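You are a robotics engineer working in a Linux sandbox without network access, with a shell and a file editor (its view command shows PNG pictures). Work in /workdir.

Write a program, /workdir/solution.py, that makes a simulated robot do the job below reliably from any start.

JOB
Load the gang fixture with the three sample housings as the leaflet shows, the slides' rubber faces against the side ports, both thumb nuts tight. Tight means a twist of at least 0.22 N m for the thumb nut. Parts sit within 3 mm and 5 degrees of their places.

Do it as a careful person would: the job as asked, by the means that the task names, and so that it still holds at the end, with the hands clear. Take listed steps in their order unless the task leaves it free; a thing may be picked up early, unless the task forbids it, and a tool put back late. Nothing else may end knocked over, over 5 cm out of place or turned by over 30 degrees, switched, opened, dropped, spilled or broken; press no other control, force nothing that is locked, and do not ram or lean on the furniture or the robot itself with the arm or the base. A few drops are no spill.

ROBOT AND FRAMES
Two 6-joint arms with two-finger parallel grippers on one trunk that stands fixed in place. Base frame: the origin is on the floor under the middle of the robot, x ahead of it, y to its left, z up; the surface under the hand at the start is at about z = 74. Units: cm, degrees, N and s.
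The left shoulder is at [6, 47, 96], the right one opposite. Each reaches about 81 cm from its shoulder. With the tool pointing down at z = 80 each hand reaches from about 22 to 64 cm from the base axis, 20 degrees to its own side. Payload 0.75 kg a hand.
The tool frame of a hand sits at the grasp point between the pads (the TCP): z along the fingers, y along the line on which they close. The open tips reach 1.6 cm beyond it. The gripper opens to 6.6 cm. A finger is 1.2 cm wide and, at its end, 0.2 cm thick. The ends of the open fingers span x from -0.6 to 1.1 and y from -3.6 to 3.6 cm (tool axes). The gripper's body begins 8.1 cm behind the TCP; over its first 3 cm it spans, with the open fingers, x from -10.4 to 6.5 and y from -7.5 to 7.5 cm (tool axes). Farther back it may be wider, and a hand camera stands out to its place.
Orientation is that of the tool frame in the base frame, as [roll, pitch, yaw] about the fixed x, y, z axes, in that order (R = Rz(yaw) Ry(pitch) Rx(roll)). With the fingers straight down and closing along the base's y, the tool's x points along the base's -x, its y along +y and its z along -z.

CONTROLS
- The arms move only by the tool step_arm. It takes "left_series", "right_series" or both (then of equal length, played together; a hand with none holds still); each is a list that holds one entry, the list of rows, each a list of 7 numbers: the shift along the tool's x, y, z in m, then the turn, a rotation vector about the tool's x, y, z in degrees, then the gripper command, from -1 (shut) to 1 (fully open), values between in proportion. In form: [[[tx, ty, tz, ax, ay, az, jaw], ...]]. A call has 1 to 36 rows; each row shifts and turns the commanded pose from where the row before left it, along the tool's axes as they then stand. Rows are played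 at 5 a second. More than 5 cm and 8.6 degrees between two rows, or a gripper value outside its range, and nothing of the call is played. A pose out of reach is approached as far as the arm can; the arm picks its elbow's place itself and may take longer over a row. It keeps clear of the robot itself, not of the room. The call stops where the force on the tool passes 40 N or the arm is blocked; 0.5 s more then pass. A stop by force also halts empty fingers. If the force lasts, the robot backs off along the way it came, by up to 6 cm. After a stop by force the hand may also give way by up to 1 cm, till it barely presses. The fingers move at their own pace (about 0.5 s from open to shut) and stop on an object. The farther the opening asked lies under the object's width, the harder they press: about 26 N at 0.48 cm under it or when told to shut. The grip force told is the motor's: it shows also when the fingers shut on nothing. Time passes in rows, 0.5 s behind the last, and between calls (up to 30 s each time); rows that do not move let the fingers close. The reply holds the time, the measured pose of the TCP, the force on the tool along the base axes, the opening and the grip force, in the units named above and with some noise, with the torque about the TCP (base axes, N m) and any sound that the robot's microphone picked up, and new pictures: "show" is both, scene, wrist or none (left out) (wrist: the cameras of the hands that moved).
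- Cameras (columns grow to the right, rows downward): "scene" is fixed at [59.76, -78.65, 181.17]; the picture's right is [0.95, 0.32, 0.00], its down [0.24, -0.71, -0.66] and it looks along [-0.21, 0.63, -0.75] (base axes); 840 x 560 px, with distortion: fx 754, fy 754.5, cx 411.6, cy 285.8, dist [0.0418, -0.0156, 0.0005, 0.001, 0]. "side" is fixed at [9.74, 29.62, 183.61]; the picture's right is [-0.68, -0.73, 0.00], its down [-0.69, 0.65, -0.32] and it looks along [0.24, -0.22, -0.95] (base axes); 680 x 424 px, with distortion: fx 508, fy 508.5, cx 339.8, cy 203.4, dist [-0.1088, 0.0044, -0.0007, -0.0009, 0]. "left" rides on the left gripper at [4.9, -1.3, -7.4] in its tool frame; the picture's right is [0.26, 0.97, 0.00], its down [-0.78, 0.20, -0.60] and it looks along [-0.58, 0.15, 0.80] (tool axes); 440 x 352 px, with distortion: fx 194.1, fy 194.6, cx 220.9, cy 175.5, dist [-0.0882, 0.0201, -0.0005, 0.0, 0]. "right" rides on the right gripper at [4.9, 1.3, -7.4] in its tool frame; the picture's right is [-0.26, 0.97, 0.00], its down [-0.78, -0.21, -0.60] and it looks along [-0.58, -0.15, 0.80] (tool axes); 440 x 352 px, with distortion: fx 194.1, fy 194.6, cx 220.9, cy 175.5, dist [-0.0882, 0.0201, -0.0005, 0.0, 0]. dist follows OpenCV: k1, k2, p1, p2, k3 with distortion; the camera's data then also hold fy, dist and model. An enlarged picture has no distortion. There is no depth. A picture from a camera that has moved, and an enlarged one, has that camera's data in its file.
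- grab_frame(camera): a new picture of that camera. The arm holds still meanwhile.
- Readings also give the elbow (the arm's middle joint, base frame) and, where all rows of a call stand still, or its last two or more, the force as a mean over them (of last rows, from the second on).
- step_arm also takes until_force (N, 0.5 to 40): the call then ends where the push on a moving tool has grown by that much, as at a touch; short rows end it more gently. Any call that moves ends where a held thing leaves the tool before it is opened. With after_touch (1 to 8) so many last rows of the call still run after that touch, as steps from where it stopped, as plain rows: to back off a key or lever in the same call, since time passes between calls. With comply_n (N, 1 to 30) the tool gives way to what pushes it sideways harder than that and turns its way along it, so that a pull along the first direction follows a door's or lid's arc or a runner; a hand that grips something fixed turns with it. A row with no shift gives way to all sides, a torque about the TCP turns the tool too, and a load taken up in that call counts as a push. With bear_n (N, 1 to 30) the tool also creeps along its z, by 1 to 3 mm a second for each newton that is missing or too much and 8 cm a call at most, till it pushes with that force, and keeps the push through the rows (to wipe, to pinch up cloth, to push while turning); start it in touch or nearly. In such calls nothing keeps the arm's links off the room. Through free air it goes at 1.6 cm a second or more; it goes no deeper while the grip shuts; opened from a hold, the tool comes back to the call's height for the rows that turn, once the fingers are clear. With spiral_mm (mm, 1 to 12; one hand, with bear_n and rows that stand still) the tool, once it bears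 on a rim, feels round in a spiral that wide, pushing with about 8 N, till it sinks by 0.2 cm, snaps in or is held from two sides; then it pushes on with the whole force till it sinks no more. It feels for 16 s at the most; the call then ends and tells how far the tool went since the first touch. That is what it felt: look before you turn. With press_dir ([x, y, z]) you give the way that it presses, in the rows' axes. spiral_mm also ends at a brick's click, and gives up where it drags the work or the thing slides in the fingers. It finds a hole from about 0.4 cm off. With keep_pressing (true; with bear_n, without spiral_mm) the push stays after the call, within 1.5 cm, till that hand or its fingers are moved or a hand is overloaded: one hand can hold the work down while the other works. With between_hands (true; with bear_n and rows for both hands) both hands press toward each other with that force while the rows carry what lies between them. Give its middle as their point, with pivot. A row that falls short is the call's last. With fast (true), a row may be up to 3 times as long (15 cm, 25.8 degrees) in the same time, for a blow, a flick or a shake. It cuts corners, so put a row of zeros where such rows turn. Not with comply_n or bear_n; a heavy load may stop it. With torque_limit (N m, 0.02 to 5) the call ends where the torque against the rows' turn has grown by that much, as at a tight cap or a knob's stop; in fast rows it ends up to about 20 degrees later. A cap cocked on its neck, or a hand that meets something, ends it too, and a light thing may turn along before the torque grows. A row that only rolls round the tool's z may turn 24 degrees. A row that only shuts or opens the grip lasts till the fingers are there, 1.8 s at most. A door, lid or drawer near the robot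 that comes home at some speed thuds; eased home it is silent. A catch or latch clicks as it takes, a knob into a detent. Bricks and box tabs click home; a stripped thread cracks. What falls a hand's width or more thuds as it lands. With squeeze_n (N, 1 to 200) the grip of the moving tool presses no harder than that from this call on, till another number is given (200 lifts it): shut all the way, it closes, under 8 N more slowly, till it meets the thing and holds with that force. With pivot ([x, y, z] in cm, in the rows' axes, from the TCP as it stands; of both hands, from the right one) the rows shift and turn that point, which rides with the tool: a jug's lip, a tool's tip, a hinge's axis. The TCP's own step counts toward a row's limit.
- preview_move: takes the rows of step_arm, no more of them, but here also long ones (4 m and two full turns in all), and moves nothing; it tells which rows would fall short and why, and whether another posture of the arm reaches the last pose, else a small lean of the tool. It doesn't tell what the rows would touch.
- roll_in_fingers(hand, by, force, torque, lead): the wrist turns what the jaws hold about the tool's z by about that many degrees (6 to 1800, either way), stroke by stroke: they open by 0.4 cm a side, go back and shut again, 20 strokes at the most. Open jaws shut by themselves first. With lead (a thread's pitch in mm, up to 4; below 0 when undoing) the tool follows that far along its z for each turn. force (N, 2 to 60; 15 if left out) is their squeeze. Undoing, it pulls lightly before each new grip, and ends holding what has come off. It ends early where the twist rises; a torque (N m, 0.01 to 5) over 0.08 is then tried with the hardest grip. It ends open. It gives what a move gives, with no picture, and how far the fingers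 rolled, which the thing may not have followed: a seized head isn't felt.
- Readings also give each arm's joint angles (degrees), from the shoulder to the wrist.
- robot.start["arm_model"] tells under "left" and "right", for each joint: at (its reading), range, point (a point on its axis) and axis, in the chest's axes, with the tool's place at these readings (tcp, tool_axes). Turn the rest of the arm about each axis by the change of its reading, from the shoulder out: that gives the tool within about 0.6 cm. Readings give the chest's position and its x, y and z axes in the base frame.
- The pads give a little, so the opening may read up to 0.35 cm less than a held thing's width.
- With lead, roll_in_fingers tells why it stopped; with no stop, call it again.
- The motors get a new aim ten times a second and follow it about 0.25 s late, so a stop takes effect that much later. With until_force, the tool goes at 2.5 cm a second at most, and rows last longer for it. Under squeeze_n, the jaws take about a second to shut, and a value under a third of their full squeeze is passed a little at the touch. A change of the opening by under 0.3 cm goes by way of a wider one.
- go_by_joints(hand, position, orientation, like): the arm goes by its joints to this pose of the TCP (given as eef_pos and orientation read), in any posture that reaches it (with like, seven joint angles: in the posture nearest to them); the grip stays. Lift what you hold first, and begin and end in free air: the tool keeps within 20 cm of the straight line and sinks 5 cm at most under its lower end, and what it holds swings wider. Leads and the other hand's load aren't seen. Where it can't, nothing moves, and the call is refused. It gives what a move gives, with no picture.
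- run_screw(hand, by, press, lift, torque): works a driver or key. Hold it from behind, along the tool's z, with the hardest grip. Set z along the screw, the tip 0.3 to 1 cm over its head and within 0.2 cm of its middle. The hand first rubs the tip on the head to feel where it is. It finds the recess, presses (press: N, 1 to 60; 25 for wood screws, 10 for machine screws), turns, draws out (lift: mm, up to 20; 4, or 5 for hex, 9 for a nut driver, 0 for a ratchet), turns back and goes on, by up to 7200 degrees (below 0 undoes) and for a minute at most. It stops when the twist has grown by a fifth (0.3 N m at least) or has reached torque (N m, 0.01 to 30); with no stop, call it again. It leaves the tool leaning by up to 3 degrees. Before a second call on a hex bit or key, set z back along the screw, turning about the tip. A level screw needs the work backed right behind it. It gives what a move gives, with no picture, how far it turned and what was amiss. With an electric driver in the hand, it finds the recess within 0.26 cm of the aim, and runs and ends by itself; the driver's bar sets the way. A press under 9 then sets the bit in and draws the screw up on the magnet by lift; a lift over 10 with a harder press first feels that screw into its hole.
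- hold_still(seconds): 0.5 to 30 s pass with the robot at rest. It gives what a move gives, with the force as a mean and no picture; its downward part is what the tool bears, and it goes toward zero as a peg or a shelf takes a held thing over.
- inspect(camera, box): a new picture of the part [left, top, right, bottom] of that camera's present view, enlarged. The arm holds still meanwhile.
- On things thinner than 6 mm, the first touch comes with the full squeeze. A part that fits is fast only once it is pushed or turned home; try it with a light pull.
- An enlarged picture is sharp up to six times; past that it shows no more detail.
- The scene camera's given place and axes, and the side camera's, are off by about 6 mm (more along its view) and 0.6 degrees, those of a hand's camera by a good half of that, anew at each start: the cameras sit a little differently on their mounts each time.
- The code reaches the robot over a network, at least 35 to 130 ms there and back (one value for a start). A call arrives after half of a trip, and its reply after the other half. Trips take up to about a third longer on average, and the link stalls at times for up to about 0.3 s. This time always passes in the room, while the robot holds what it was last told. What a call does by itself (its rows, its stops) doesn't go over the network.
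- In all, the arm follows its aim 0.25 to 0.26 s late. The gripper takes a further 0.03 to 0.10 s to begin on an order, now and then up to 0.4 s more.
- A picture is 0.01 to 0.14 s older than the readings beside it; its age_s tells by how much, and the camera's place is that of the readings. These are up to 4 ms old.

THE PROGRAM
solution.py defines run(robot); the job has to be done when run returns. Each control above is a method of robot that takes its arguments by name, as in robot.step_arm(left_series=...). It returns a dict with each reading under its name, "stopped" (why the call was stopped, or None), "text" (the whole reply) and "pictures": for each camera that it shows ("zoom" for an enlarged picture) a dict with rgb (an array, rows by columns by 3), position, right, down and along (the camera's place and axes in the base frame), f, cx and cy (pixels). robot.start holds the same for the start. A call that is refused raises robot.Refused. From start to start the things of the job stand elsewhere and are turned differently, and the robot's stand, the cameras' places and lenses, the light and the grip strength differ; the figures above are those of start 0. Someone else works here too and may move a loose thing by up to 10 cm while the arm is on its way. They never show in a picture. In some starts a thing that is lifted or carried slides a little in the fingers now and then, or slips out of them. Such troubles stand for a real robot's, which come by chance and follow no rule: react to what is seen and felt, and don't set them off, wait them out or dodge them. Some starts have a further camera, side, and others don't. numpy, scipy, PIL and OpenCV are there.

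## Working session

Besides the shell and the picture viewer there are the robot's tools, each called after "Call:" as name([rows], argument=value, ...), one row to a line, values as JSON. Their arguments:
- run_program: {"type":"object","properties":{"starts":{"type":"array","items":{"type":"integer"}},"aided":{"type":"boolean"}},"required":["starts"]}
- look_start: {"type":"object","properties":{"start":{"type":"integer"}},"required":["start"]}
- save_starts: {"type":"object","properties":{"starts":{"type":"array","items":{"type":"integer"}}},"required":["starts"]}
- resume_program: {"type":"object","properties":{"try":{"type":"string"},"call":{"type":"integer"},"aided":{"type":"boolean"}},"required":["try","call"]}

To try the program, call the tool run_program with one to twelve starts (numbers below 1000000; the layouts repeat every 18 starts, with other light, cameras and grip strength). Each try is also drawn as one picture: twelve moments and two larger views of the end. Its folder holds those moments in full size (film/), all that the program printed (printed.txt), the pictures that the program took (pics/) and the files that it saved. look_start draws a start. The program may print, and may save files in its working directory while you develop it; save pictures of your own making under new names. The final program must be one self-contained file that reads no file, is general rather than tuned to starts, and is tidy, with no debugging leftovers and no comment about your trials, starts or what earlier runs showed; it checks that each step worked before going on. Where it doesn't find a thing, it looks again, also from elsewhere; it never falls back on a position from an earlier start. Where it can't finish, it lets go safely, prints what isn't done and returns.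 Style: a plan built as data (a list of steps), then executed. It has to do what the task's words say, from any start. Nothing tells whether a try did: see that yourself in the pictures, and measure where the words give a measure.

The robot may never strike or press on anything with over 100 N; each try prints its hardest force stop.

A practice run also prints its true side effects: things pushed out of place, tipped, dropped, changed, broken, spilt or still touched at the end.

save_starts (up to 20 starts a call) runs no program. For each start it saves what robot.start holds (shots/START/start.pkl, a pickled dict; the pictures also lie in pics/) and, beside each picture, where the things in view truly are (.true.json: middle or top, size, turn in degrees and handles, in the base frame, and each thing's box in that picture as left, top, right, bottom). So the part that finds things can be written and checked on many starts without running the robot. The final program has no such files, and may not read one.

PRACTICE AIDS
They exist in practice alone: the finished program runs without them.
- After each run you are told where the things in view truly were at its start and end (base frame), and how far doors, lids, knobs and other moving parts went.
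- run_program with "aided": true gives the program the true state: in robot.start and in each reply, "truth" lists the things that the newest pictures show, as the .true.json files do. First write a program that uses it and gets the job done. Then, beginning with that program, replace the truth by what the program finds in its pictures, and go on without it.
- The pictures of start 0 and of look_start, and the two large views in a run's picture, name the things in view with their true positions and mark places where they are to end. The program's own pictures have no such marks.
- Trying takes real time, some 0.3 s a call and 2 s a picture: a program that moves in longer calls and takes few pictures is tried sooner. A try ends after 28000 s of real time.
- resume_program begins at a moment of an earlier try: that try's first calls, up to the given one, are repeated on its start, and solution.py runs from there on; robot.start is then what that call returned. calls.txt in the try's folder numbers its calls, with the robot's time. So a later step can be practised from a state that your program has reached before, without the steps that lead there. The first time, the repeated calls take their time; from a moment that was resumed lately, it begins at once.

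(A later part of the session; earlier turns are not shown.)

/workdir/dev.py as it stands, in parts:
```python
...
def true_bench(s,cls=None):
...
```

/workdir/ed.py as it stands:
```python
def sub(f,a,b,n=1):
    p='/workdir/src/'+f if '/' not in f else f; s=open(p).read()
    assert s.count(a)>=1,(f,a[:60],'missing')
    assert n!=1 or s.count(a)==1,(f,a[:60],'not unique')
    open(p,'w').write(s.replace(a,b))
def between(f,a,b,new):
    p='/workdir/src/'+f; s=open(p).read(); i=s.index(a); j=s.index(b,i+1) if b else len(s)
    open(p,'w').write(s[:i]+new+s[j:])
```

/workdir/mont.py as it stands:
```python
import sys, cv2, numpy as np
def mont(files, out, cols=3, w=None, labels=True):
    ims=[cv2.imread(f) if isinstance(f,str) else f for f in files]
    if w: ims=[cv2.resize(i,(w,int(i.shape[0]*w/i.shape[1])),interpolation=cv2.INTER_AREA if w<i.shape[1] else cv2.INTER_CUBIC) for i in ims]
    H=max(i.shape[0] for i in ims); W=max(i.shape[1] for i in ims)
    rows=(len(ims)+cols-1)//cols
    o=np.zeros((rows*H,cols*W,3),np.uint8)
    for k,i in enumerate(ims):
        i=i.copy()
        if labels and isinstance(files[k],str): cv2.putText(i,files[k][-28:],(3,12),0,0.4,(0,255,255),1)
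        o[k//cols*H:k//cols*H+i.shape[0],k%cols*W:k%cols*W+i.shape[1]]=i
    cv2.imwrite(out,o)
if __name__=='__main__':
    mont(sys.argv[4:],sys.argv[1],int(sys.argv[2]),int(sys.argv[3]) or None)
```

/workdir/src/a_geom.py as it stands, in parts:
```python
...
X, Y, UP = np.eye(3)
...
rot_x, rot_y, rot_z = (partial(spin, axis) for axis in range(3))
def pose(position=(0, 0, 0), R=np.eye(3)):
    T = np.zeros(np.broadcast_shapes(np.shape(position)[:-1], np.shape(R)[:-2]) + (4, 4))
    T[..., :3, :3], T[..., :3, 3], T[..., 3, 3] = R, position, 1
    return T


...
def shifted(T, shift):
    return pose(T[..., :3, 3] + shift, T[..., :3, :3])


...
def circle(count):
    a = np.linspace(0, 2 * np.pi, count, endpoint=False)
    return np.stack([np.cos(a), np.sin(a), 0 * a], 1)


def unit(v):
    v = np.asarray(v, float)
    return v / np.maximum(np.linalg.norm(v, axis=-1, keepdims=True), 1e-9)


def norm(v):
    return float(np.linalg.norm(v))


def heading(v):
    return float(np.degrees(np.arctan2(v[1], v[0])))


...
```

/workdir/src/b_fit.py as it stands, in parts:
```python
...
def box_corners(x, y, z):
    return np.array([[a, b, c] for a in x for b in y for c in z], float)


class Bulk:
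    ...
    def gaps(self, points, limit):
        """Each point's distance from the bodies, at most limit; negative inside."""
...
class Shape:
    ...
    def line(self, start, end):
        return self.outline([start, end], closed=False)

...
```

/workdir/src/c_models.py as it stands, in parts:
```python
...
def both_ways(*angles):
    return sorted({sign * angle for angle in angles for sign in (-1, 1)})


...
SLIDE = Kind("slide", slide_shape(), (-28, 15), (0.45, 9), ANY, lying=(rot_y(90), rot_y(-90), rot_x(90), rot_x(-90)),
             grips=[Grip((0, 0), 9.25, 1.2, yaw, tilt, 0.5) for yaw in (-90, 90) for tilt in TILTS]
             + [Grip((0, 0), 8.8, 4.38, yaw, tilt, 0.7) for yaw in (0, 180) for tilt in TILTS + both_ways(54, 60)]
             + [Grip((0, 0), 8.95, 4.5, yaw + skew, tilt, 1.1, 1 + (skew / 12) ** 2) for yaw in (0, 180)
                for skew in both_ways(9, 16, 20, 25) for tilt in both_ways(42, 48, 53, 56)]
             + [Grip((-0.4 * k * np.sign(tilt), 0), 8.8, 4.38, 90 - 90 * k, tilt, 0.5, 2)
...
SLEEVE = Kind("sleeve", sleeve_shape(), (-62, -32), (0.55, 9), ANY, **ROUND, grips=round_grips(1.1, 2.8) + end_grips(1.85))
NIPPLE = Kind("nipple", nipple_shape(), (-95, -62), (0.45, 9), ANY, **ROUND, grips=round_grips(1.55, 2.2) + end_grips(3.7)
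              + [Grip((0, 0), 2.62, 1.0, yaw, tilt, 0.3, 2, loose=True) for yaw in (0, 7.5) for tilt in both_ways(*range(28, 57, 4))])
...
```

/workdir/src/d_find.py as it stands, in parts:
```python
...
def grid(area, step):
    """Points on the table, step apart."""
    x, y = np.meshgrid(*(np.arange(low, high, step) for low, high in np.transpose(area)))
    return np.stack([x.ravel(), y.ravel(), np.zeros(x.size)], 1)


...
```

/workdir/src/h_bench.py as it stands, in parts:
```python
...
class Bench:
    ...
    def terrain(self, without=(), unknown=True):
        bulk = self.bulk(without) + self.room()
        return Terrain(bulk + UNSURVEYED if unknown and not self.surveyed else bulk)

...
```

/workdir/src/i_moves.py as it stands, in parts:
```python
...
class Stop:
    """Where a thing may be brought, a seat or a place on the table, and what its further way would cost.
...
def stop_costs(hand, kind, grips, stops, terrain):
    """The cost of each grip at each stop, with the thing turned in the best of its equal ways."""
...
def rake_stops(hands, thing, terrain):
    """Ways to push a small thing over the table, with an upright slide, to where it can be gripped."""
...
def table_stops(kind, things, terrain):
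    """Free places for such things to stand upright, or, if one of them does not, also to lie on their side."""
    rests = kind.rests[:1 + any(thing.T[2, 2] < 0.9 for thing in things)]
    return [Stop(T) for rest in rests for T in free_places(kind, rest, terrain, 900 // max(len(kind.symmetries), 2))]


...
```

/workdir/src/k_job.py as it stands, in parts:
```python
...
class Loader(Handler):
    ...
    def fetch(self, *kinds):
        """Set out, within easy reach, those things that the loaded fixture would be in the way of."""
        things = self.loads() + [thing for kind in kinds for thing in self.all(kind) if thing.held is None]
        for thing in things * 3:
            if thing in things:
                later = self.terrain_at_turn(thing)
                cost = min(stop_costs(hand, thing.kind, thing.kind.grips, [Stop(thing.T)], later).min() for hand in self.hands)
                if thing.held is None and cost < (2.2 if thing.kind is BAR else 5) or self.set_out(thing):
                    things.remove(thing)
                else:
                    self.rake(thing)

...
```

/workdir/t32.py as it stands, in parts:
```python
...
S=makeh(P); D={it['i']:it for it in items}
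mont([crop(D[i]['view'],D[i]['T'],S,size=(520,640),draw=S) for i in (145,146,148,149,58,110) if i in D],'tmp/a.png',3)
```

```bash
cd /workdir && cat t25.py; cat x11.py; cat xlog.py; cat dev.py
```

```text
from dev import *
import sys, dev, resource
dev.log=lambda *a:0
def tilt(T): return angle_between(T[:3,2],-UP)
class Fake(Loader):
    def move(b,m):
        t=m.thing; txt=f'{t.kind.name[:3]}({t.T[0,3]:.0f},{t.T[1,3]:.0f}){m.hand.side[0]}{tilt(m.pick):.0f}'+(f'w{m.grip.width}y{heading(m.grip.T[:3,1])%180-90:.0f}' if t.kind is SLIDE else '')+(f'c{m.grip.cost:.1f}' if m.grip.cost else '')
        if t.seat: t.seat.thing=None
        t.T,t.seat=m.target,m.stop.seat; t.held=m.hand.load=None
        if t.seat: t.seat.thing=t
        if m.stop.sweep is not None: txt+=f' SWEEP{m.stop.sweep[:2].round(1)} face {heading(t.T[:,0]):.0f} tilt{tilt(m.grip.T):.0f}'; m.hand.load=t; t.grip=m.grip; t.held=inverse(m.grip.T)
        b.line.append(txt+'>'+(t.seat.name[:1] if t.seat else f'({t.T[0,3]:.0f},{t.T[1,3]:.0f})')+f'[{m.cost:.0f}]')
    def back_off(b,h): pass
    def search(b,t): t.missing=False
LAST=int(os.environ.get('LAST',21))
for s in map(int,sys.argv[1:]):
    b=true_bench(s,Fake); t0=time.time(); b.line=[]
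    for k,(step,*a) in enumerate(PLAN[:LAST]):
        if k<3: continue
        try: step(b,*a)
        except Trouble as e: b.line.append('FAIL '+str(e)); break
        if k==5: b.line.append('||')
    print('==',s,FIX[s],len(b.line)-1,'moves',round(time.time()-t0),'s',resource.getrusage(0).ru_maxrss>>10,'MB:',' '.join(b.line))
import os, re, glob, traceback
KINDS={k.name:k for k in list(globals().values()) if isinstance(k,Kind)}
TRUE_NAMES={'sample housing':'housing','blanking slide':'slide','clamp bar':'bar','sealing sleeve':'sleeve','test nipple':'nipple','thumb nut':'nut'}
def save_state(b,name,step):
    H={h.side:{k:getattr(h,k) for k in('stand','errors','doubt','mount','nominal','sightings','table_colour','sag','slack','aim','command','in_step','opening')} for h in b.hands}
    W={t.seat.name:(t.wrench.hand.side,t.wrench.tool,t.wrench.turns) for t in b.things if t.wrench and t.seat}
    pickle.dump(dict(hands=H,step=step,views=[],extra=None,t=b.hands[0].reply['t'],wrenches=W,things=[(t.kind.name,t.T,t.seat and t.seat.name) for t in b.things]),open(name,'wb'))
def load_state(b,path,keys=None):
    S=pickle.load(open(path,'rb'))
    for h in b.hands: h.__dict__.update({k:v for k,v in S['hands'][h.side].items() if k!='q'})
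    b.things=[Thing(KINDS[n],T) for n,T,_ in S['things']]; b.surveyed=True
    for t,(n,T,seat) in zip(b.things,S['things']):
        if seat: t.seat=b.seats[seat]; t.seat.thing=t
        if seat in S.get('wrenches',{}):
            side,tool,turns=S['wrenches'][seat]; t.wrench=Wrench(b.hands[side=='right'],tool); t.wrench.turns=turns; t.grip=NUT.grips[-1]
    return S.get('step',0)
def true_near(b,thing,every=False):
    tr=b.robot.grab_frame(camera='scene').get('truth')
    if not tr: return
    F=[x for x in tr if 'fixture' in x['name']]
    if F: b.true_origin=np.r_[F[0]['centre'][:2],74]
    O=getattr(b,'true_origin',-b.hands[0].base()[:3,3])
    L=sorted([x for x in tr if TRUE_NAMES.get(x['name'])==thing.kind.name],key=lambda x:norm(x['centre']-O-thing.middle))
    for x in L[:3 if every else 1]:
        log('      TRUTH',thing.kind.name,'centre',np.array(x['centre'])-O,'believed',thing.middle,'foot',round(x['foot_top_z'][0]-74,2),'yaw',x['yaw'],'tilt',x['tilt'])
_move=Loader.move
def move(self,carry):
    try: _move(self,carry)
    except Trouble: true_near(self,carry.thing,True); raise
    true_near(self,carry.thing)
Loader.move=move
_print=builtins.print
def print(*a): log('!!',*a,'t',now())
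def now(): return max(h.reply['t'] for h in B.hands)
def run(robot):
    global B
    start=int(re.search(r'start(\d+)',os.getcwd()).group(1)) if 'start' in os.getcwd() else None
    log(os.getcwd())
    B=b=Loader(robot); first=0
    try:
        old=sorted(glob.glob(f'/workdir/runs/*_start{start}/step3.pkl'))[::-1]
        old=[o for o in old if int(o.split('/')[3][:3])>30]+sorted(glob.glob(f'/workdir/runs/017_start{start}/state.pkl'))
        if RESUME: first=load_state(b,RESUME)+SHIFT
        elif old and REUSE:
            keep=[{k:getattr(h,k) for k in('sag','slack','aim','command','in_step','opening')} for h in b.hands]
            load_state(b,old[0]); first=3
            for h,k in zip(b.hands,keep): h.__dict__.update(k)
        for k,(step,*a) in enumerate(PLAN):
            if k<first or k>=LAST: continue
            log('STEP',k,step.__name__,*a,'t',now(),'cpu',time.process_time(),'MB',resource.getrusage(0).ru_maxrss>>10)
            if k>2: save_state(b,f'step{k}.pkl',k)
            if not b.do(step,*a): _print('FAILED step',k,*a); log('FAILED'); break
        else: _print('DONE'); log('DONE',now())
    except Exception:
        log(traceback.format_exc()); _print(traceback.format_exc()[-300:])
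    finally:
        for t in b.things: t.seat=None
        dump(b,'state.pkl')
RESUME=None; LAST=99; SHIFT=0; REUSE=True


import pickle, time, builtins, resource
_LOG = open("log.txt", "w")
np.set_printoptions(precision=2, suppress=True, linewidth=200)
def log(*a):
    builtins.print(*[round(x, 2) if isinstance(x, float) else x for x in a], file=_LOG, flush=True)
RECENT, COUNT = [], [0]
_VIEWS = open("views.pkl", "wb")
def flush_views(keep):
    while len(RECENT) > keep:
        v=RECENT.pop(0); d={k:x for k,x in v.__dict__.items() if k not in('hand','blockers','blurred','rgb')}; d['side']=v.hand.side
        d['fitted']=d['fitted'][:3]+((d['fitted'][3].planes.astype('f4'),d['fitted'][3].middles,d['fitted'][3].radii),) if 'fitted' in d else None
        if d['fitted'] is None: del d['fitted']
        d['jpg']=cv2.imencode('.png',v.rgb)[1]; pickle.dump(d,_VIEWS); _VIEWS.flush()
_snap = Hand.snap
def snap(self, points=None):
    flush_views(0)
    v = _snap(self, points); RECENT.append(v); v.number = COUNT[0]; COUNT[0] += 1; return v
Hand.snap = snap
def dump(b, name, extra=None):
    flush_views(0)
    H={h.side:{k:getattr(h,k) for k in('stand','errors','doubt','mount','nominal','sightings','table_colour','q')} for h in b.hands}
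    pickle.dump(dict(views=[],hands=H,extra=extra,things=[(t.kind.name,t.T,t.seat) for t in b.things]),open(name,'wb'))
import os
os.environ['OMP_NUM_THREADS']=os.environ['OPENBLAS_NUM_THREADS']='1'
from scipy.optimize import least_squares
import glob, pickle, json, time
for f in sorted(glob.glob('/workdir/src/[a-z]_*.py')): exec(compile(open(f).read(),f,'exec'))
from mont import mont
def overlay(view,shape,T,k=1,col=(0,255,0),im=None,gamma=0.6,step=2.):
    if im is None:
        im=(255*(view.rgb/255.)**gamma).astype(np.uint8)[...,::-1].copy()
        im=cv2.resize(im,None,fx=k,fy=k,interpolation=cv2.INTER_CUBIC)
    _,px,_=shape.visible_edges(view,T,step)
    for u in (px+.5)*k-.5:
        im[int(round(u[1]))%im.shape[0],int(round(u[0]))%im.shape[1]]=col
    return im
def load(p): return pickle.load(open(p,'rb'))
np.set_printoptions(precision=2,suppress=True,linewidth=170)
def bundle(make,P,free,items,reaches=(6,4,3,2,2),psig=0.15,step=4.,verbose=True):
    """items: dicts with view,T,sig ; refines P (dict) and the poses."""
    P=dict(P); P00=dict(P)
    for it in items: it.setdefault('T0',it['T'].copy()); it.setdefault('tw',np.zeros(6))
    for reach in reaches:
        S=make(P); Ss=[make({**P,k:P[k]+1e-5}) for k in free]; n=len(free); N=n+6*len(items)
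        blocks=[]
        for i,it in enumerate(items):
            v,T=it['view'],it['T']; eye=apply(inverse(T),v.eye); sp=step*v.pixel_size(apply(T,S.middle))*1.00137
            X,D=S.edges(eye,sp); keep=v.inside(v.project(apply(T,X)),3)
            keep[keep]=~S.bulk.hides(eye,X[keep])&~v.blockers.hides(v.eye,apply(T,X[keep]))
            px=v.project(apply(T,X[keep])); nr=unit(v.project(apply(T,(X+.01*D)[keep]))-px)[:,::-1]*[1,-1]
            J=np.zeros((len(px),n+6))
            for j,Sj in enumerate(Ss):
                Xj=Sj.edges(eye,sp)[0]
                if len(Xj)==len(X): J[:,j]=((v.project(apply(T,Xj[keep]))-px)*nr).sum(1)/1e-5
            for j in range(6): J[:,n+j]=((v.project(apply(twisted(it['T0'],it['tw']+.001*np.eye(6)[j],it['T0'][:3,3]),X[keep]))-px)*nr).sum(1)/.001
            blocks.append((np.r_[:n,n+6*i:n+6*i+6],J,*v.edge_peaks(px,nr,reach+1,1))); v.blurred={}
            if not len(px): blocks.pop()
        pr=np.r_[np.full(n,psig),np.concatenate([it['sig'] for it in items])]**-2.
        cur=np.r_[[P[k]-P00[k] for k in free],np.concatenate([it['tw'] for it in items])]; d=np.zeros(N)
        for width in np.geomspace(.6*reach,.3*reach,4):
            H=np.diag(pr); g=-pr*cur; sh=[]
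            for idx,J,off,st in blocks:
                miss=off-(J@d[idx])[:,None]; W=st*np.exp(-.5*(miss/width)**2); b=np.arange(len(J)),W.argmax(1); w=W[b]/(2*width)**2
                H[np.ix_(idx,idx)]+=J.T@(J*w[:,None]); g[idx]+=J.T@(w*off[b]); sh.append(((abs(miss[b])<1.1)&(st[b]>.33)).mean())
            d=np.linalg.solve(H,g)
        for j,k in enumerate(free): P[k]+=d[j]
        for i,it in enumerate(items): it['tw']=it['tw']+d[n+6*i:n+6*i+6]; it['T']=twisted(it['T0'],it['tw'],it['T0'][:3,3]); it['share']=sh[i]
        if verbose: print(reach,np.mean(sh))
    sd=np.sqrt(np.diag(np.linalg.inv(H)))
    print(', '.join(f'{k}={P[k]:.3f}'+(f'(?{sd[j]:.2f})' if sd[j]>.02 else '') for j,k in enumerate(free)))
    return P
def log(*a): print(*[round(x, 2) if isinstance(x, float) else x for x in a])
KINDS={k.name:k for k in globals().values() if isinstance(k,Kind)}
class FakeRobot:
    def __init__(s,n=0): s.start=load(f'/workdir/shots/{n}/start.pkl')
    def grab_frame(s,camera): return dict(pictures={camera:s.start['pictures'][camera]})
def restore(run,name='state.pkl',cls=None,views=True):
    S=load(f'/workdir/runs/{run}/{name}'); b=(cls or Bench)(FakeRobot()); H={h.side:h for h in b.hands}
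    for k,d in S['hands'].items(): H[k].__dict__.update(d)
    if run.startswith('016'):
        for h in b.hands: h.stand=shifted(h.stand,0.2*UP)
    if os.path.exists(f'/workdir/runs/{run}/views.pkl') and views:
        F=open(f'/workdir/runs/{run}/views.pkl','rb')
        try:
            while 1: d=pickle.load(F); d['rgb']=cv2.imdecode(d.pop('jpg'),1); S['views'].append(d)
        except EOFError: pass
    for d in S['views']:
        v=View.__new__(View); v.__dict__.update(d); v.hand=H[d['side']]; v.blurred={}; v.blockers=Bulk(); b.views.append(v)
    b.things=[Thing(KINDS[n],T) for n,T,_ in S['things']]; b.extra=S['extra']
    return b
FIX={**{s:(47,11) for s in(0,2,8,9,13,15,16)},**{s:(57,1) for s in(1,3,7,11,14)},5:(52,6),10:(52,6),4:(47,6),6:(47,21),12:(42,6),17:(42,6)}
NAMES={'sample housing':(HOUSING,180),'blanking slide':(SLIDE,90),'clamp bar':(BAR,90),'sealing sleeve':(SLEEVE,0),'test nipple':(NIPPLE,0),'thumb nut':(NUT,0)}
def true_things(s):
    from vis import truth
    out=[]; F=np.r_[FIX[s%18],74]
    for t in truth(s%18):
        if t['name'] in NAMES:
            k,y=NAMES[t['name']]; T=pose(np.r_[t['centre'][:2],t['foot_top_z'][0]]-F,rot_z(t['yaw']+y))
            if t.get('tilt',0)>45: T=pose(np.r_[t['centre'][:2],74]-F,rot_z(t['yaw']+90))@k.rests[1]
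            out.append(Thing(k,T))
    return out
LEAF={1:(12.26,-10.27,3),4:(15.13,13,0),6:(21.8,-10.8,0),9:(20.17,-9.88,-3),13:(20.55,-8.08,1),17:(16.3,1.67,8),0:(16.8,5.2,-2),2:(24.6,-.2,0),3:(16.2,6.2,7),5:(20.2,1.8,-15),7:(18.5,-9.9,3),8:(22.1,8.3,-5),10:(20.3,7.4,-3),11:(24.4,.8,0),12:(21,-2.5,11),14:(21.1,4.8,-8),15:(20.1,4,-2),16:(18,11.4,7)}
def true_bench(s,cls=None):
    s%=18
    b=(cls or Bench)(FakeRobot()); b.surveyed=True
    for h in b.hands: h.stand=pose(-np.r_[FIX[s],74]); h.q=h.rest.copy()
    TT=true_things(s); sl=np.array([t.T for t in TT if t.kind is SLIDE]); L=LEAF[s]
    for t in TT:
        if t.T[2,2]<.5: t.T=twisted(t.T,np.r_[0,0,0,0,0,180.],t.middle)
    b.things+=TT+[Thing(LEAFLET,pose([*L[:2],0],rot_z(L[2]))),Thing(SLIDE_HOLDER,pose(sl[:,:3,3].mean(0)*[1,1,0],sl[0,:3,:3])),Thing(NIPPLE_HOLDER,pose([-1.4,-32.1,0] if s==4 else [2,-33,0]))]
    return b
```

```bash
cd /workdir && cat src/e_arm.py src/f_hand.py
```

```text
# ---------------------------------------------------------------- the arms

class Trouble(Exception):
    """A step did not go as it should."""


class Linkage:
    """An arm's kinematics. The joints are: swing, shoulder, elbow, forearm roll, wrist pitch, tool roll.

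    `stand` is the pose of the robot's base frame. The readings are off from the truth; `errors` holds the
    present estimate of that: six joint offsets, a twist of the arm's base and a twist of its tool.
    """

    UPPER, FORE, HAND, CRANK = 30.594, 30.0, 19.97, 11.31
    LOW = np.array([-120, -1, 22, -150, 16, -170])
    HIGH = np.array([120, 67, 150, 150, 122, 170])
    DOUBT = np.r_[[2.5] * 6, 4, 4, 0.6, 0.3, 0.3, 3, [0.12] * 3, [0.4] * 3]

    def __init__(self, side):
        self.side, self.sign = side, (-1 if side == "left" else 1)
        self.shoulder = np.array([6.0, -47.0 * self.sign, 96.0])
        self.stand = pose([-50, -8, -74])
        self.errors, self.doubt = np.zeros(18), np.diag(self.DOUBT ** 2)

    def read_pose(self, q):
        """The tool pose that the robot reads at these joint readings."""
        q = np.moveaxis(q, -1, 0)
        swing = rot_z(q[0])
        upper, fore = swing @ rot_y(q[1] + self.CRANK), swing @ rot_y(q[1] + q[2])
        R = fore @ rot_z(q[3]) @ rot_y(q[4]) @ rot_z(q[5])
        return pose(self.shoulder + (self.UPPER * upper + self.FORE * fore + self.HAND * R)[..., 2], R)

    def solve(self, T):
        wrist = T[..., :3, 3] - self.HAND * T[..., :3, 2] - self.shoulder
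        span = np.linalg.norm(wrist, axis=-1)
        bend = np.arccos(np.clip((span ** 2 - self.UPPER ** 2 - self.FORE ** 2) / (2 * self.UPPER * self.FORE), -1, 1))
        lean = np.arccos(wrist[..., 2] / span) - np.arctan2(np.sin(bend), self.UPPER / self.FORE + np.cos(bend))
        swing, lean, bend = np.degrees([np.arctan2(wrist[..., 1], wrist[..., 0]), lean, bend])
        M = rot_y(-lean - bend) @ rot_z(-swing) @ T[..., :3, :3]
        hand = np.degrees([np.arctan2(M[..., 1, 2], M[..., 0, 2]), np.arccos(np.clip(M[..., 2, 2], -1, 1)),
                           np.arctan2(M[..., 2, 1], -M[..., 2, 0])])
        return np.stack([swing, lean - self.CRANK, bend + self.CRANK, *hand], -1)

    def ends(self, errors):
        return self.stand @ twisted(pose(), errors[6:12], self.shoulder), twisted(pose(), errors[12:], np.zeros(3))

    def base(self):
        return shifted(self.stand, self.errors[6:9])

    def true_pose(self, q, errors=None):
        errors = self.errors if errors is None else errors
        base, tool = self.ends(errors)
        return base @ self.read_pose(q + errors[:6]) @ tool

    def joints(self, T):
        """The joint readings at which the tool truly has these poses, and how many degrees the limits leave."""
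        base, tool = self.ends(self.errors)
        q = self.solve(inverse(base) @ T @ inverse(tool)) - self.errors[:6]
        return q, np.minimum(q - self.LOW, self.HIGH - q).min(-1)

    def slopes(self, q, centre):
        """How each of the errors twists the tool about the centre."""
        D = np.array([self.true_pose(q, self.errors + 0.01 * e) for e in np.eye(18)]) @ inverse(self.true_pose(q))
        twists = np.concatenate([(D @ np.r_[centre, 1])[..., :3] - centre, np.degrees(D[..., [2, 0, 1], [1, 2, 0]])], -1)
        return np.moveaxis(twists, 0, -1) / 0.01


class Arm(Linkage):
    """Moves one arm. Friction gives most joints a dead band, which the aim has to cross before they follow."""

    OPEN = 6.6
    COARSE = np.array([0.16, 0.3, 0.45, 0, 0, 0.35])

    def __init__(self, robot, side):
        super().__init__(side)
        self.robot, self.opening = robot, self.OPEN
        self.sag, self.slack = np.array([0, -0.6, -0.3, 0, 0, 0]), np.zeros(6)
        self.take(robot.start)
        self.lose_step()

    def take(self, reply):
        """Joint readings, sharpened by the finer reading of the tool's place."""
        angles = np.delete(reply[self.side + "_joint angles"], 2) * [self.sign, 1, 1, self.sign, 1, self.sign]
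        places = self.read_pose(angles + np.vstack([np.zeros(6), 0.01 * np.eye(6)]))[:, :3, 3]
        J = (places[1:] - places[0]).T / 0.01
        self.q = angles + J.T @ np.linalg.solve(J @ J.T + 0.02 * np.eye(3), reply[self.side + "_eef_pos"] - places[0])
        self.reply, self.width, self.upthrust = reply, reply[self.side + "_width"], reply[self.side + "_contact_force"][2]

    @property
    def tool(self):
        return self.true_pose(self.q)

    def bands(self, q):
        reach = norm((self.read_pose(q)[:3, 3] - self.shoulder)[:2])
        return np.array([0.26, 0.0135 * reach, 0.36, 0.03, 0.03, 0.2])

    def play(self, aims, **options):
        """Send the aim through these joint readings, one row each."""
        poses, jaw = self.read_pose(np.array(aims)), float(np.clip(self.opening / 3.3 - 1, -1, 1))
        for first in range(0, len(poses), 36):
            rows = []
            for T in poses[first:first + 36]:
                step, self.command = inverse(self.command) @ T, T
                rows.append([*np.r_[step[:3, 3] / 100, turn_of(step[:3, :3])].round(8).tolist(), jaw])
            self.take(self.robot.step_arm(**{self.side + "_series": [rows]}, **options))
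            if self.reply["stopped"]:
                self.lose_step()
                raise Trouble(f"the {self.side} arm was stopped: {self.reply['stopped']}")
        self.aim = aims[-1]

    def lose_step(self):
        """Note that the robot has changed its aim by itself, to about where the arm is."""
        self.aim, self.slack = self.q + self.sag, np.zeros(6)
        self.command, self.in_step = self.read_pose(self.aim), False

    def synchronise(self):
        """Set the robot's own aim to a known pose; in free air only."""
        self.aim, self.slack = np.clip(self.q + self.sag, self.LOW, self.HIGH), np.zeros(6)
        self.command = self.read_pose(self.aim)
        angles = Rotation.from_matrix(self.command[:3, :3]).as_euler("xyz", degrees=True)
        self.take(self.robot.go_by_joints(hand=self.side, position=self.command[:3, 3].tolist(), orientation=angles.tolist(),
                                          like=list(self.reply[self.side + "_joint angles"])))
        self.in_step = True

    def paced(self, way, pace):
        """Joint readings along the way, at most pace cm apart, with a gentle start and end."""
        way = np.asarray(way)
        dense = np.vstack([np.linspace(a, b, 12, endpoint=False) for a, b in zip(way, way[1:])] + [way[-1]])
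        poses = self.read_pose(dense)
        turns = np.linalg.norm(np.diff(poses[:, :3, :3], axis=0), axis=(1, 2)) * np.degrees(0.5 ** 0.5)
        rows = np.maximum(np.linalg.norm(np.diff(poses[:, :3, 3], axis=0), axis=1) / pace, turns / min(6.5, 4 * pace))
        rows = np.r_[0, np.cumsum(rows + 1e-9)]
        count = int(rows[-1] + 1) + 2 * (rows[-1] > 0.8)
        speeds = np.minimum(np.minimum(np.arange(count) + 1, count - np.arange(count)) / 2, 1)
        return np.stack([np.interp(np.cumsum(speeds) / speeds.sum() * rows[-1], rows, joint) for joint in dense.T], 1)

    def follow(self, way, pace=3.0, free=True, **options):
        """Move the joints themselves, not only their aim, through these readings."""
        way = np.array([self.q, *way])
        moving = np.ptp(way, axis=0) > 0
        aims, last = [], self.q
        for q in self.paced(way, pace):
            self.slack, last = np.clip(self.slack + (q - last) / 0.15, -1, 1), q
            aims.append(np.where(moving, q + self.sag + self.slack * self.bands(q), self.aim))
        self.play(aims, **options)
        if free:
            self.sag = self.sag + 0.65 * moving * np.clip(way[-1] - self.q, -0.8, 0.8)

    def in_reach(self, T, tip):
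        """The pose T, leaned about the tip by the little that may be needed to reach it."""
        point = apply(T, tip)
        axis = unit(np.cross(T[:3, 2], point - apply(self.base(), self.shoulder)))
        leans = np.arange(0, 4, 0.2)
        poses = np.array([twisted(T, np.r_[0, 0, 0, lean * axis], point) for lean in leans])
        return poses[(np.minimum(self.joints(poses)[1], 0.5) - 0.5 * leans).argmax()]

    def glide(self, T, tip, pace=1.0, **options):
        """Take a point of the tool straight to where it lies in pose T.

        Sticky joints that have little to do are left as they are, and the wrist makes up for them.
        """
        start = self.tool
        twist = twist_between(start, self.in_reach(T, tip), apply(start, tip))
        shares = np.linspace(0, 1, 2 + int(norm(twist[:3])))[1:]
        poses = np.array([twisted(start, share * twist, apply(start, tip)) for share in shares])
        way, spare = self.joints(poses)
        if spare[-1] < -3:
            raise Trouble(f"the {self.side} arm does not reach that far")
        still = abs(way - self.q).max(0) < self.COARSE
        way[:, still] = self.q[still]
        for q, goal in zip(way, poses):
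            places = (self.true_pose(q + np.vstack([np.zeros(6), 0.1 * np.eye(6)[3:5]])) @ np.r_[tip, 1])[:, :2]
            J = (places[1:] - places[0]).T / 0.1
            q[3:5] += J.T @ np.linalg.solve(J @ J.T + 0.002 * np.eye(2), apply(goal, tip)[:2] - places[0])
        self.follow(way, pace, **options)

    def miss(self, T, tip):
        return apply(T, tip) - apply(self.tool, tip)

    def sink(self, T, tip):
        """Glide down to a pose, and go on where the joints stop short of it."""
        for _ in range(3):
            self.glide(T, tip, 0.7)
            short = -self.miss(T, tip)[2]
            if short < 0.17:
                break
            log("      short", short, self.upthrust)
            if short > 0.6 and self.upthrust > 12:
                self.relax()
                raise Trouble(f"the {self.side} hand has met something")

    def relax(self):
        """Take back the aim, so that the hand no longer presses on anything."""
        self.slack = np.zeros(6)
        self.play([(self.aim + self.q + self.sag) / 2, self.q + self.sag])

    def roll(self, angle, rows, **options):
        """Turn the last joint alone to this reading."""
        self.play(np.linspace(self.aim, np.r_[self.aim[:5], angle], rows + 1)[1:], **options)

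    def set_opening(self, width):
        self.opening = width
        self.play([self.aim])


class Hand(Arm):
    """An arm with its gripper and its camera, which calibrates itself on sightings of the fixture."""

    def __init__(self, robot, side):
        super().__init__(robot, side)
        self.lens = View(robot.grab_frame(camera=side)["pictures"][side])
        self.mount = self.nominal = inverse(self.read_pose(self.q)) @ self.lens.T
        self.sightings, self.table_colour, self.load = [], None, None
        self.rest = np.array([-15.0, 2, 90, 0, 88, -15])

    def fingers(self, width):
        return gripper(self.sign, round(width, 1)).fingers

    def holds(self):
        return self.load is not None and self.width > self.load.grip.width - 0.6

    def outline(self):
        """Points on the gripper and its load, in the tool frame."""
        shape = gripper(self.sign, round(max(self.width, self.opening), 1))
        load = [apply(self.load.held, self.load.kind.surface)] if self.load else []
        return np.vstack([shape.tips[::3], shape.body, *load])

    def would_see(self, tools, points):
        """Which points the camera shows, past the open fingers, at each of these tool poses."""
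        self.lens.T, self.lens.blockers = self.mount, self.fingers(self.OPEN)
        local = apply_each(inverse(tools), points)
        return self.lens.sees(local.reshape(-1, 3), 12).reshape(local.shape[:-1])

    def snap(self, points=None):
        """A new picture, enlarged around the points if any are given."""
        if points is None:
            view = View(self.robot.grab_frame(camera=self.side)["pictures"][self.side])
        else:
            self.lens.T, size = self.tool @ self.mount, self.lens.size
            pixels = np.clip(self.lens.project(points), 0, size)
            half = size / 2 * np.clip(1.1 * (np.ptp(pixels, axis=0) / size).max(), 1 / 6, 1)
            middle = np.clip((pixels.min(0) + pixels.max(0)) / 2, half, size - half)
            box = np.r_[middle - half, middle + half].round().astype(int).tolist()
            view = View(self.robot.inspect(camera=self.side, box=box)["pictures"]["zoom"])
        self.q = self.solve(view.T @ inverse(self.nominal))
        view.hand, view.q, view.width = self, self.q, self.width
        return view

    def learn_mount(self, views):
        """Find the camera's true place on the gripper from where the pictures show the open fingers."""
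        for view in views:
            view.T, view.blockers = self.nominal, Bulk()
        fit = fit_shape(views, finger_shape(), pose(), [0.2, 0.15, 0.35, 0.15, 0.15, 0.15], self.nominal[:3, 3])
        self.mount = inverse(fit.T) @ self.nominal

    def wobble(self, q, centre):
        """Covariance, as a twist about the centre, of the play in the arm that no calibration explains."""
        J = self.slopes(q, centre)
        return J * np.r_[0.03, 0.06, 0.06, 0.1, 0.1, 0.1, [0.0] * 6, [0.015] * 3, [0.04] * 3] ** 2 @ J.T

    def spread(self, q, centre):
        """Covariance of where the camera shows a thing that stands at the centre."""
        J = self.slopes(q, centre)
        return J @ self.doubt @ J.T + self.wobble(q, centre)

    def sight(self, view, fit):
        """Learn from a fit of the fixture in one picture."""
        noise = np.linalg.inv(fit.information + 1e-3 * np.eye(6)) + self.wobble(view.q, fit.centre)
        self.sightings.append((view.q, inverse(fit.T) @ view.T, fit.centre, np.linalg.inv(noise)))
        self.calibrate()

    def calibrate(self):
        slopes = [self.slopes(q, centre) for q, _, centre, _ in self.sightings]
        for rounds in range(5):
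            information = np.diag(self.DOUBT ** -2)
            pull = -information @ self.errors
            for J, (q, camera, centre, weight) in zip(slopes, self.sightings):
                miss = twist_between(self.true_pose(q) @ self.mount, camera, centre)
                weight = weight / (1 + (rounds > 1) * (miss @ weight @ miss) / 20)
                information, pull = information + J.T @ weight @ J, pull + J.T @ weight @ miss
            self.doubt = np.linalg.inv(information)
            self.errors = self.errors + self.doubt @ pull
```

```bash
cd /workdir && (time LAST=6 python3 t25.py 5 8 9 10 13) 2>&1 | tail -20
```

```text
== 5 (52, 6) 0 moves 10 s 157 MB: ||
== 8 (47, 11) 3 moves 25 s 252 MB: sli(-1,-24)r0w4.38y0>(-12,-24)[20] sli(-12,-24)l36w1.2y-90 SWEEP[ 3.6 13.3] face 63 tilt36>(14,-8)[12] sli(14,-8)l36w1.2y-90>(11,28)[11] ||
== 9 (47, 11) 7 moves 54 s 252 MB: sli(-6,-24)r0w1.2y-90>(-19,-20)[26] sli(-19,-20)l30w4.38y0 SWEEP[ 4.6 -1.2] face -39 tilt30>(12,-1)[18] sli(12,-1)l30w4.38y0>(-20,-18)[10] sli(-20,-18)l42w1.2y-90 SWEEP[ 0.  13.8] face 78 tilt42>(12,-11)[20] sli(12,-11)l42w1.2y-90>(8,30)[11] sli(8,30)l42w1.2y-90 SWEEP[ 0.  10.8] face -102 tilt42>(16,-7)[15] sli(16,-7)l42w1.2y-90>(0,30)[11] ||
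== 10 (52, 6) 3 moves 26 s 276 MB: bar(-16,2)l0>(-16,2)[9] sli(-5,-25)r42w1.2y-90 SWEEP[ 2.  -7.5] face -63 tilt42>(13,-10)[16] sli(13,-10)r42w1.2y-90>(-12,0)[12] ||
== 13 (47, 11) 4 moves 18 s 276 MB: sli(-7,-23)l36w1.2y-90 SWEEP[3.9 6.8] face 48 tilt36>(12,-7)[16] sli(12,-7)l36w1.2y-90>(8,24)[11] sli(8,24)l42w1.2y-90 SWEEP[-5.5 -5.5] face 45 tilt42>(17,-8)[16] sli(17,-8)l42w1.2y-90>(8,30)[11] ||

real	2m14.611s
user	2m8.791s
sys	0m5.007s
```

```bash
cd /workdir && cat ed.py build.sh resume.sh lg.sh show.py && python3 - <<'E'
from ed import *
between('src/i_moves.py','def rake_stops(','def table_stops(','''def rake_stops(hands, thing, terrain):
    """Ways to push a small thing over the table, with an upright slide, to where it can be gripped."""
    kind, middle, stops = thing.kind, thing.middle * (X + Y), []
    outline, foot = (thing.corners - middle) * (X + Y), grid([[-1, -2.6], [1.1, 2.7]], 0.4)
    for way in (circle(24) * np.arange(4, 14, 3)[:, None, None]).reshape(-1, 3):
        steps = np.linspace(0 * way, way, 14)
        if terrain.gaps(pose(middle + steps), 0.6 * outline, 0)[0].min() < -0.05:
            continue
        ends = [Stop(pose(middle + way + off)) for off in (0 * X, *1.5 * circle(4))]
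        costs = np.min([stop_costs(hand, kind, kind.grips, ends, terrain).min(1) for hand in hands], 0)
        for skew, aside, flip in box_corners(both_ways(0, 12, 24), both_ways(0, 0.7, 1.3), (0, 180)) if costs[0] < 9 else ():
            R = rot_z(heading(way) + skew)
            T = pose(middle + R @ [(outline @ R[:, 0]).min() - 1.3, aside, 0.7], R @ rot_z(flip))
            adrift = abs(0.7 * np.radians(skew) * norm(way) + aside)
            if terrain.gaps(shifted(T, steps), foot, 0)[0].min() > 0:
                cost = 2 * np.minimum(costs, 12).mean() + 0.1 * norm(way) + abs(aside) + adrift ** 2
                stops.append(Stop(T, onward=cost, sweep=way + 0.7 * unit(way)))
    return sorted(stops, key=lambda stop: stop.onward)[:500]


''')
E
grep -n "def rake_stops" -A3 src/i_moves.py; grep -n "def table_stops" src/i_moves.py; (LAST=6 python3 t25.py 5 8 10 & LAST=6 python3 t25.py 9 13; wait)
```

```text
def sub(f,a,b,n=1):
    p='/workdir/src/'+f if '/' not in f else f; s=open(p).read()
    assert s.count(a)>=1,(f,a[:60],'missing')
    assert n!=1 or s.count(a)==1,(f,a[:60],'not unique')
    open(p,'w').write(s.replace(a,b))
def between(f,a,b,new):
    p='/workdir/src/'+f; s=open(p).read(); i=s.index(a); j=s.index(b,i+1) if b else len(s)
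    open(p,'w').write(s[:i]+new+s[j:])
#!/bin/sh
# build.sh [extra files] : concatenates src into solution.py
cd /workdir; cat src/*.py "$@" > solution.py
#!/bin/sh
# resume.sh RUN STEP [LAST] [extra files]: builds a solution that goes on from that step, prints the call
cd /workdir; R=$1; S=$2; L=${3:-99}; shift; shift; shift
./build.sh xlog.py x11.py "$@"; echo "RESUME='/workdir/runs/$R/step$S.pkl'; LAST=$L" >> solution.py
python3 - $R $S <<'P'
import sys,re
R,S=sys.argv[1:]
t=float(re.search(rf'STEP {S} .* t ([\d.]+) cpu',open(f'/workdir/runs/{R}/log.txt').read()).group(1))
L=[l.split() for l in open(f'/workdir/runs/{R}/calls.txt')]
k=[l for l in L if float(l[1])<=t+.051 and l[3]=='step_arm'][-1]; print('call',k)
P
#!/bin/sh
# lg.sh RUN from [to]
sed -n "/STEP $2 /,/STEP ${3:-99} /p" /workdir/runs/$1/log.txt | grep -v "^  File\|^    [a-z~]\|^  *[~^]" | sed 's/raw \[[^]]*\]//; s/  */ /g; s/\[ /[/g; s/ \]/]/g; s/\b0\././g' | cut -c1-${W:-150}
from dev import *
import sys
def show(items,out='tmp/show.png'):
    ims=[]; cache_={}; n=len(items); cols=min(3,n) if n!=4 else 2; k=1.0 if n not in(1,2,4) else 1.45
    for run,num in items:
        if run not in cache_: cache_[run]=restore(run)
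        v=cache_[run].views[num]; im=None; kk=k*440/v.size[0]
        if hasattr(v,'fitted'):
            name_,T0,T1=v.fitted[:3]; tool=v.hand.true_pose(v.q); v.blockers=Bulk.of(*v.fitted[3]) if len(v.fitted)>3 else v.hand.fingers(v.width).at(tool)
            im=overlay(v,KINDS[name_].shape,T0,kk,(255,0,255),step=5/kk); im=overlay(v,KINDS[name_].shape,T1,kk,im=im,step=3/kk)
        else: im=cv2.resize((255*(v.rgb/255.)**.6).astype(np.uint8)[...,::-1].copy(),None,fx=kk,fy=kk)
        im=cv2.resize(im,(int(440*k),int(352*k))); cv2.putText(im,f'{run[9:]}:{num}',(5,20),0,.7,(0,255,255),2); ims.append(im)
    while len(ims)%cols: ims.append(0*ims[0])
    cv2.imwrite(out,np.vstack([np.hstack(ims[i:i+cols]) for i in range(0,len(ims),cols)]))
if __name__=='__main__':
    items=[]
    for a in sys.argv[1:]:
        if 'start' in a: run=a
        else: items.append((run,int(a)))
    show(items)
61:def rake_stops(hands, thing, terrain):
62-    """Ways to push a small thing over the table, with an upright slide, to where it can be gripped."""
63-    kind, middle, stops = thing.kind, thing.middle * (X + Y), []
64-    outline, foot = (thing.corners - middle) * (X + Y), SLIDE.surface[SLIDE.surface[:, 2] < 0.1]
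79:def table_stops(kind, things, terrain):
== 5 (52, 6) 0 moves 14 s 157 MB: ||
== 8 (47, 11) 3 moves 24 s 251 MB: sli(-1,-24)r0w4.38y0>(-12,-24)[20] sli(-12,-24)l36w1.2y-90 SWEEP[ 3.6 13.3] face 63 tilt36>(14,-8)[12] sli(14,-8)l36w1.2y-90>(11,28)[11] ||
== 10 (52, 6) 3 moves 35 s 276 MB: bar(-16,2)l0>(-16,2)[9] sli(-5,-25)r42w1.2y-90 SWEEP[ 2.  -7.5] face -63 tilt42>(13,-10)[16] sli(13,-10)r42w1.2y-90>(-12,0)[12] ||
== 9 (47, 11) 7 moves 55 s 215 MB: sli(-6,-24)r0w1.2y-90>(-19,-20)[26] sli(-19,-20)l30w4.38y0 SWEEP[ 4.6 -1.2] face -39 tilt30>(12,-1)[18] sli(12,-1)l30w4.38y0>(-20,-18)[10] sli(-20,-18)l42w1.2y-90 SWEEP[ 0.  13.8] face 78 tilt42>(12,-11)[20] sli(12,-11)l42w1.2y-90>(8,30)[11] sli(8,30)l42w1.2y-90 SWEEP[ 0.  10.8] face -102 tilt42>(16,-7)[15] sli(16,-7)l42w1.2y-90>(0,30)[11] ||
== 13 (47, 11) 4 moves 26 s 215 MB: sli(-7,-23)l36w1.2y-90 SWEEP[3.9 6.8] face 48 tilt36>(12,-7)[16] sli(12,-7)l36w1.2y-90>(8,24)[11] sli(8,24)l42w1.2y-90 SWEEP[-5.5 -5.5] face 45 tilt42>(17,-8)[16] sli(17,-8)l42w1.2y-90>(8,30)[11] ||Traceback (most recent call last):
  File "<stdin>", line 2, in <module>
  File "/workdir/ed.py", line 7, in between
    p='/workdir/src/'+f; s=open(p).read(); i=s.index(a); j=s.index(b,i+1) if b else len(s)
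                           ~~~~^^^
FileNotFoundError: [Errno 2] No such file or directory: '/workdir/src/src/i_moves.py'
```

```bash
cd /workdir && python3 - <<'E'
from ed import *
between('i_moves.py','def rake_stops(','def table_stops(','''def rake_stops(hands, thing, terrain):
    """Ways to push a small thing over the table, with an upright slide, to where it can be gripped."""
    kind, middle, stops = thing.kind, thing.middle * (X + Y), []
    outline, foot = (thing.corners - middle) * (X + Y), grid([[-1, -2.6], [1.1, 2.7]], 0.4)
    for way in (circle(24) * np.arange(4, 14, 3)[:, None, None]).reshape(-1, 3):
        steps = np.linspace(0 * way, way, 14)
        if terrain.gaps(pose(middle + steps), 0.6 * outline, 0)[0].min() < -0.05:
            continue
        ends = [Stop(pose(middle + way + off)) for off in (0 * X, *1.5 * circle(4))]
        costs = np.min([stop_costs(hand, kind, kind.grips, ends, terrain).min(1) for hand in hands], 0)
        for skew, aside, flip in box_corners(both_ways(0, 12, 24), both_ways(0, 0.7, 1.3), (0, 180)) if costs[0] < 9 else ():
            R = rot_z(heading(way) + skew)
            T = pose(middle + R @ [(outline @ R[:, 0]).min() - 1.3, aside, 0.7], R @ rot_z(flip))
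            adrift = abs(0.7 * np.radians(skew) * norm(way) + aside)
            if terrain.gaps(shifted(T, steps), foot, 0)[0].min() > 0:
                cost = 2 * np.minimum(costs, 12).mean() + 0.1 * norm(way) + abs(aside) + adrift ** 2
                stops.append(Stop(T, onward=cost, sweep=way + 0.7 * unit(way)))
    return sorted(stops, key=lambda stop: stop.onward)[:500]


''')
E
cat > t36.py <<'E'
from dev import *
import sys
import matplotlib
E
cat > t36.py <<'E'
from dev import *
import sys
ims=[]
for s in map(int,sys.argv[1:]):
    b=true_bench(s,Loader); far=[t for t in b.things if t.kind in(NIPPLE,SLEEVE) and t.T[0,3]>9]
    ter=b.terrain(far); k=far[0].kind; K=9
    P=grid([[-4,-34],[30,34]],1.0)
    im=(255-np.clip(ter.maps[0][280:450,160:500]*18,0,200)).astype(np.uint8); im=cv2.cvtColor(cv2.resize(im,None,fx=K/5,fy=K/5,interpolation=0),8)
    C=np.min([stop_costs(h,k,k.grips,[Stop(pose(p)) for p in P],ter).min(1) for h in b.hands],0)
    im2=im.copy()
    for p,c in zip(P,C):
        if np.isfinite(c): cv2.circle(im,(int((p[1]+34)*K),int((p[0]+4)*K)),2,(0,160,0) if c<5 else (0,200,255) if c<9 else (0,0,255),-1)
    P=grid([[10,-30],[26,30]],2.0)
    for a in range(0,180,10):
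        C=np.min([stop_costs(h,SLIDE,SLIDE.grips,[Stop(pose(p+.7*UP,rot_z(a+f))) for p in P],ter).min(1) for h in b.hands for f in(0,)],0)
        for p,c in zip(P,C):
            u=np.array([(p[1]+34)*K,(p[0]+4)*K]); d=8*np.array([np.sin(np.radians(a)),np.cos(np.radians(a))])
            if np.isfinite(c): cv2.line(im2,tuple((u-d).astype(int).tolist()),tuple((u+d).astype(int).tolist()),(200,0,0),1)
    for t in b.things:
        if t.kind.size<5:
            for i in(im,im2): cv2.circle(i,(int((t.middle[1]+34)*K),int((t.middle[0]+4)*K)),10,(255,0,255),1)
    cv2.putText(im,str(s),(5,20),0,.7,(0,0,0),2); ims.append(np.hstack([im,im2]))
cv2.imwrite('tmp/a.png',np.vstack(ims))
E
python3 t36.py 5 9 13 & LAST=6 python3 t25.py 5; wait
```

```text
== 5 (52, 6) 0 moves 15 s 156 MB: ||
```

View /workdir/tmp/a.png

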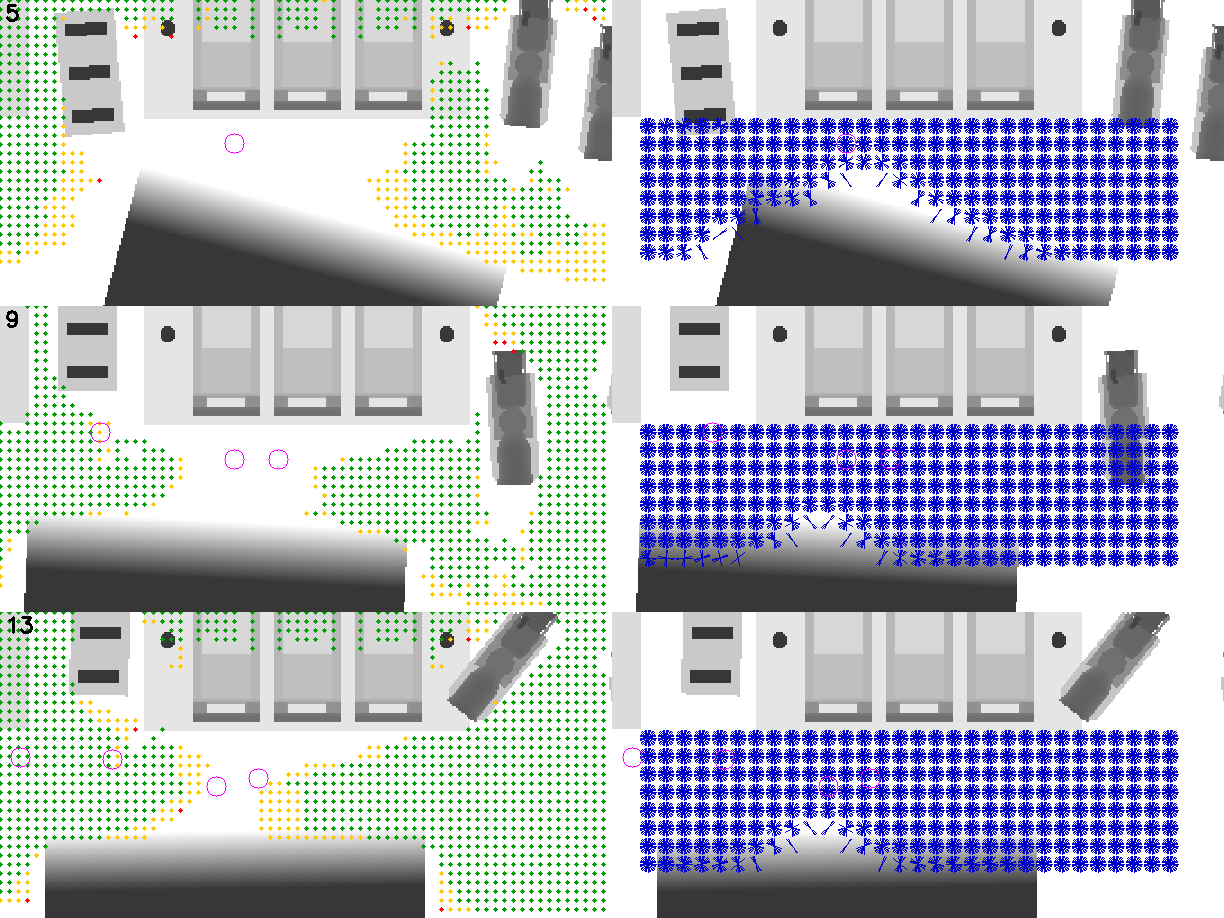

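```bash
cd /workdir && python3 - <<'E'
from ed import *
sub('i_moves.py','for way in (circle(24) * np.arange(4, 14, 3)[:, None, None]).reshape(-1, 3):\n        steps = np.linspace(0 * way, way, 14)','for way in (circle(36) * np.arange(5, 24, 3)[:, None, None]).reshape(-1, 3):\n        steps = np.linspace(0 * way, way, 24)')
sub('i_moves.py','0.1 * norm(way) + abs(aside)','0.15 * norm(way) + abs(aside)')
sub('k_job.py','for thing in things * 3:','for thing in things * 5:')
E
(LAST=6 python3 t25.py 5 8 10 & LAST=6 python3 t25.py 9 13; wait)
```

```text
== 9 (47, 11) 5 moves 60 s 203 MB: sli(-6,-24)r0w1.2y-90>(-22,-7)[36] sli(-22,-7)l48w4.5y25c5.3 SWEEP[-0.  -8.7] face 90 tilt48>(13,-5)[28] sli(13,-5)l48w4.5y25c5.3>(0,30)[14] sli(0,30)l30w1.2y-90 SWEEP[ 5.  13.8] face 70 tilt30>(12,-6)[9] sli(12,-6)l30w1.2y-90>(-20,-14)[10] ||
== 13 (47, 11) 4 moves 63 s 300 MB: sli(-7,-23)l36w1.2y-90 SWEEP[ 2.6 14.5] face 68 tilt36>(12,-7)[13] sli(12,-7)l36w1.2y-90>(8,24)[11] sli(8,24)l42w1.2y-90 SWEEP[ 2.6 14.5] face 68 tilt42>(13,-12)[17] sli(13,-12)l42w1.2y-90>(8,30)[11] ||
== 5 (52, 6) 0 moves 89 s 222 MB: ||
== 8 (47, 11) 3 moves 31 s 298 MB: sli(-1,-24)r0w4.38y0>(-12,-24)[21] sli(-12,-24)l36w1.2y-90 SWEEP[ 3.1 17.4] face 68 tilt36>(14,-7)[12] sli(14,-7)l36w1.2y-90>(11,28)[11] ||
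== 10 (52, 6) 3 moves 42 s 298 MB: bar(-16,2)l0>(-16,2)[9] sli(-5,-25)r42w1.2y-90 SWEEP[  2.  -11.5] face -68 tilt42>(12,-10)[16] sli(12,-10)r42w1.2y-90>(-12,0)[12] ||
```

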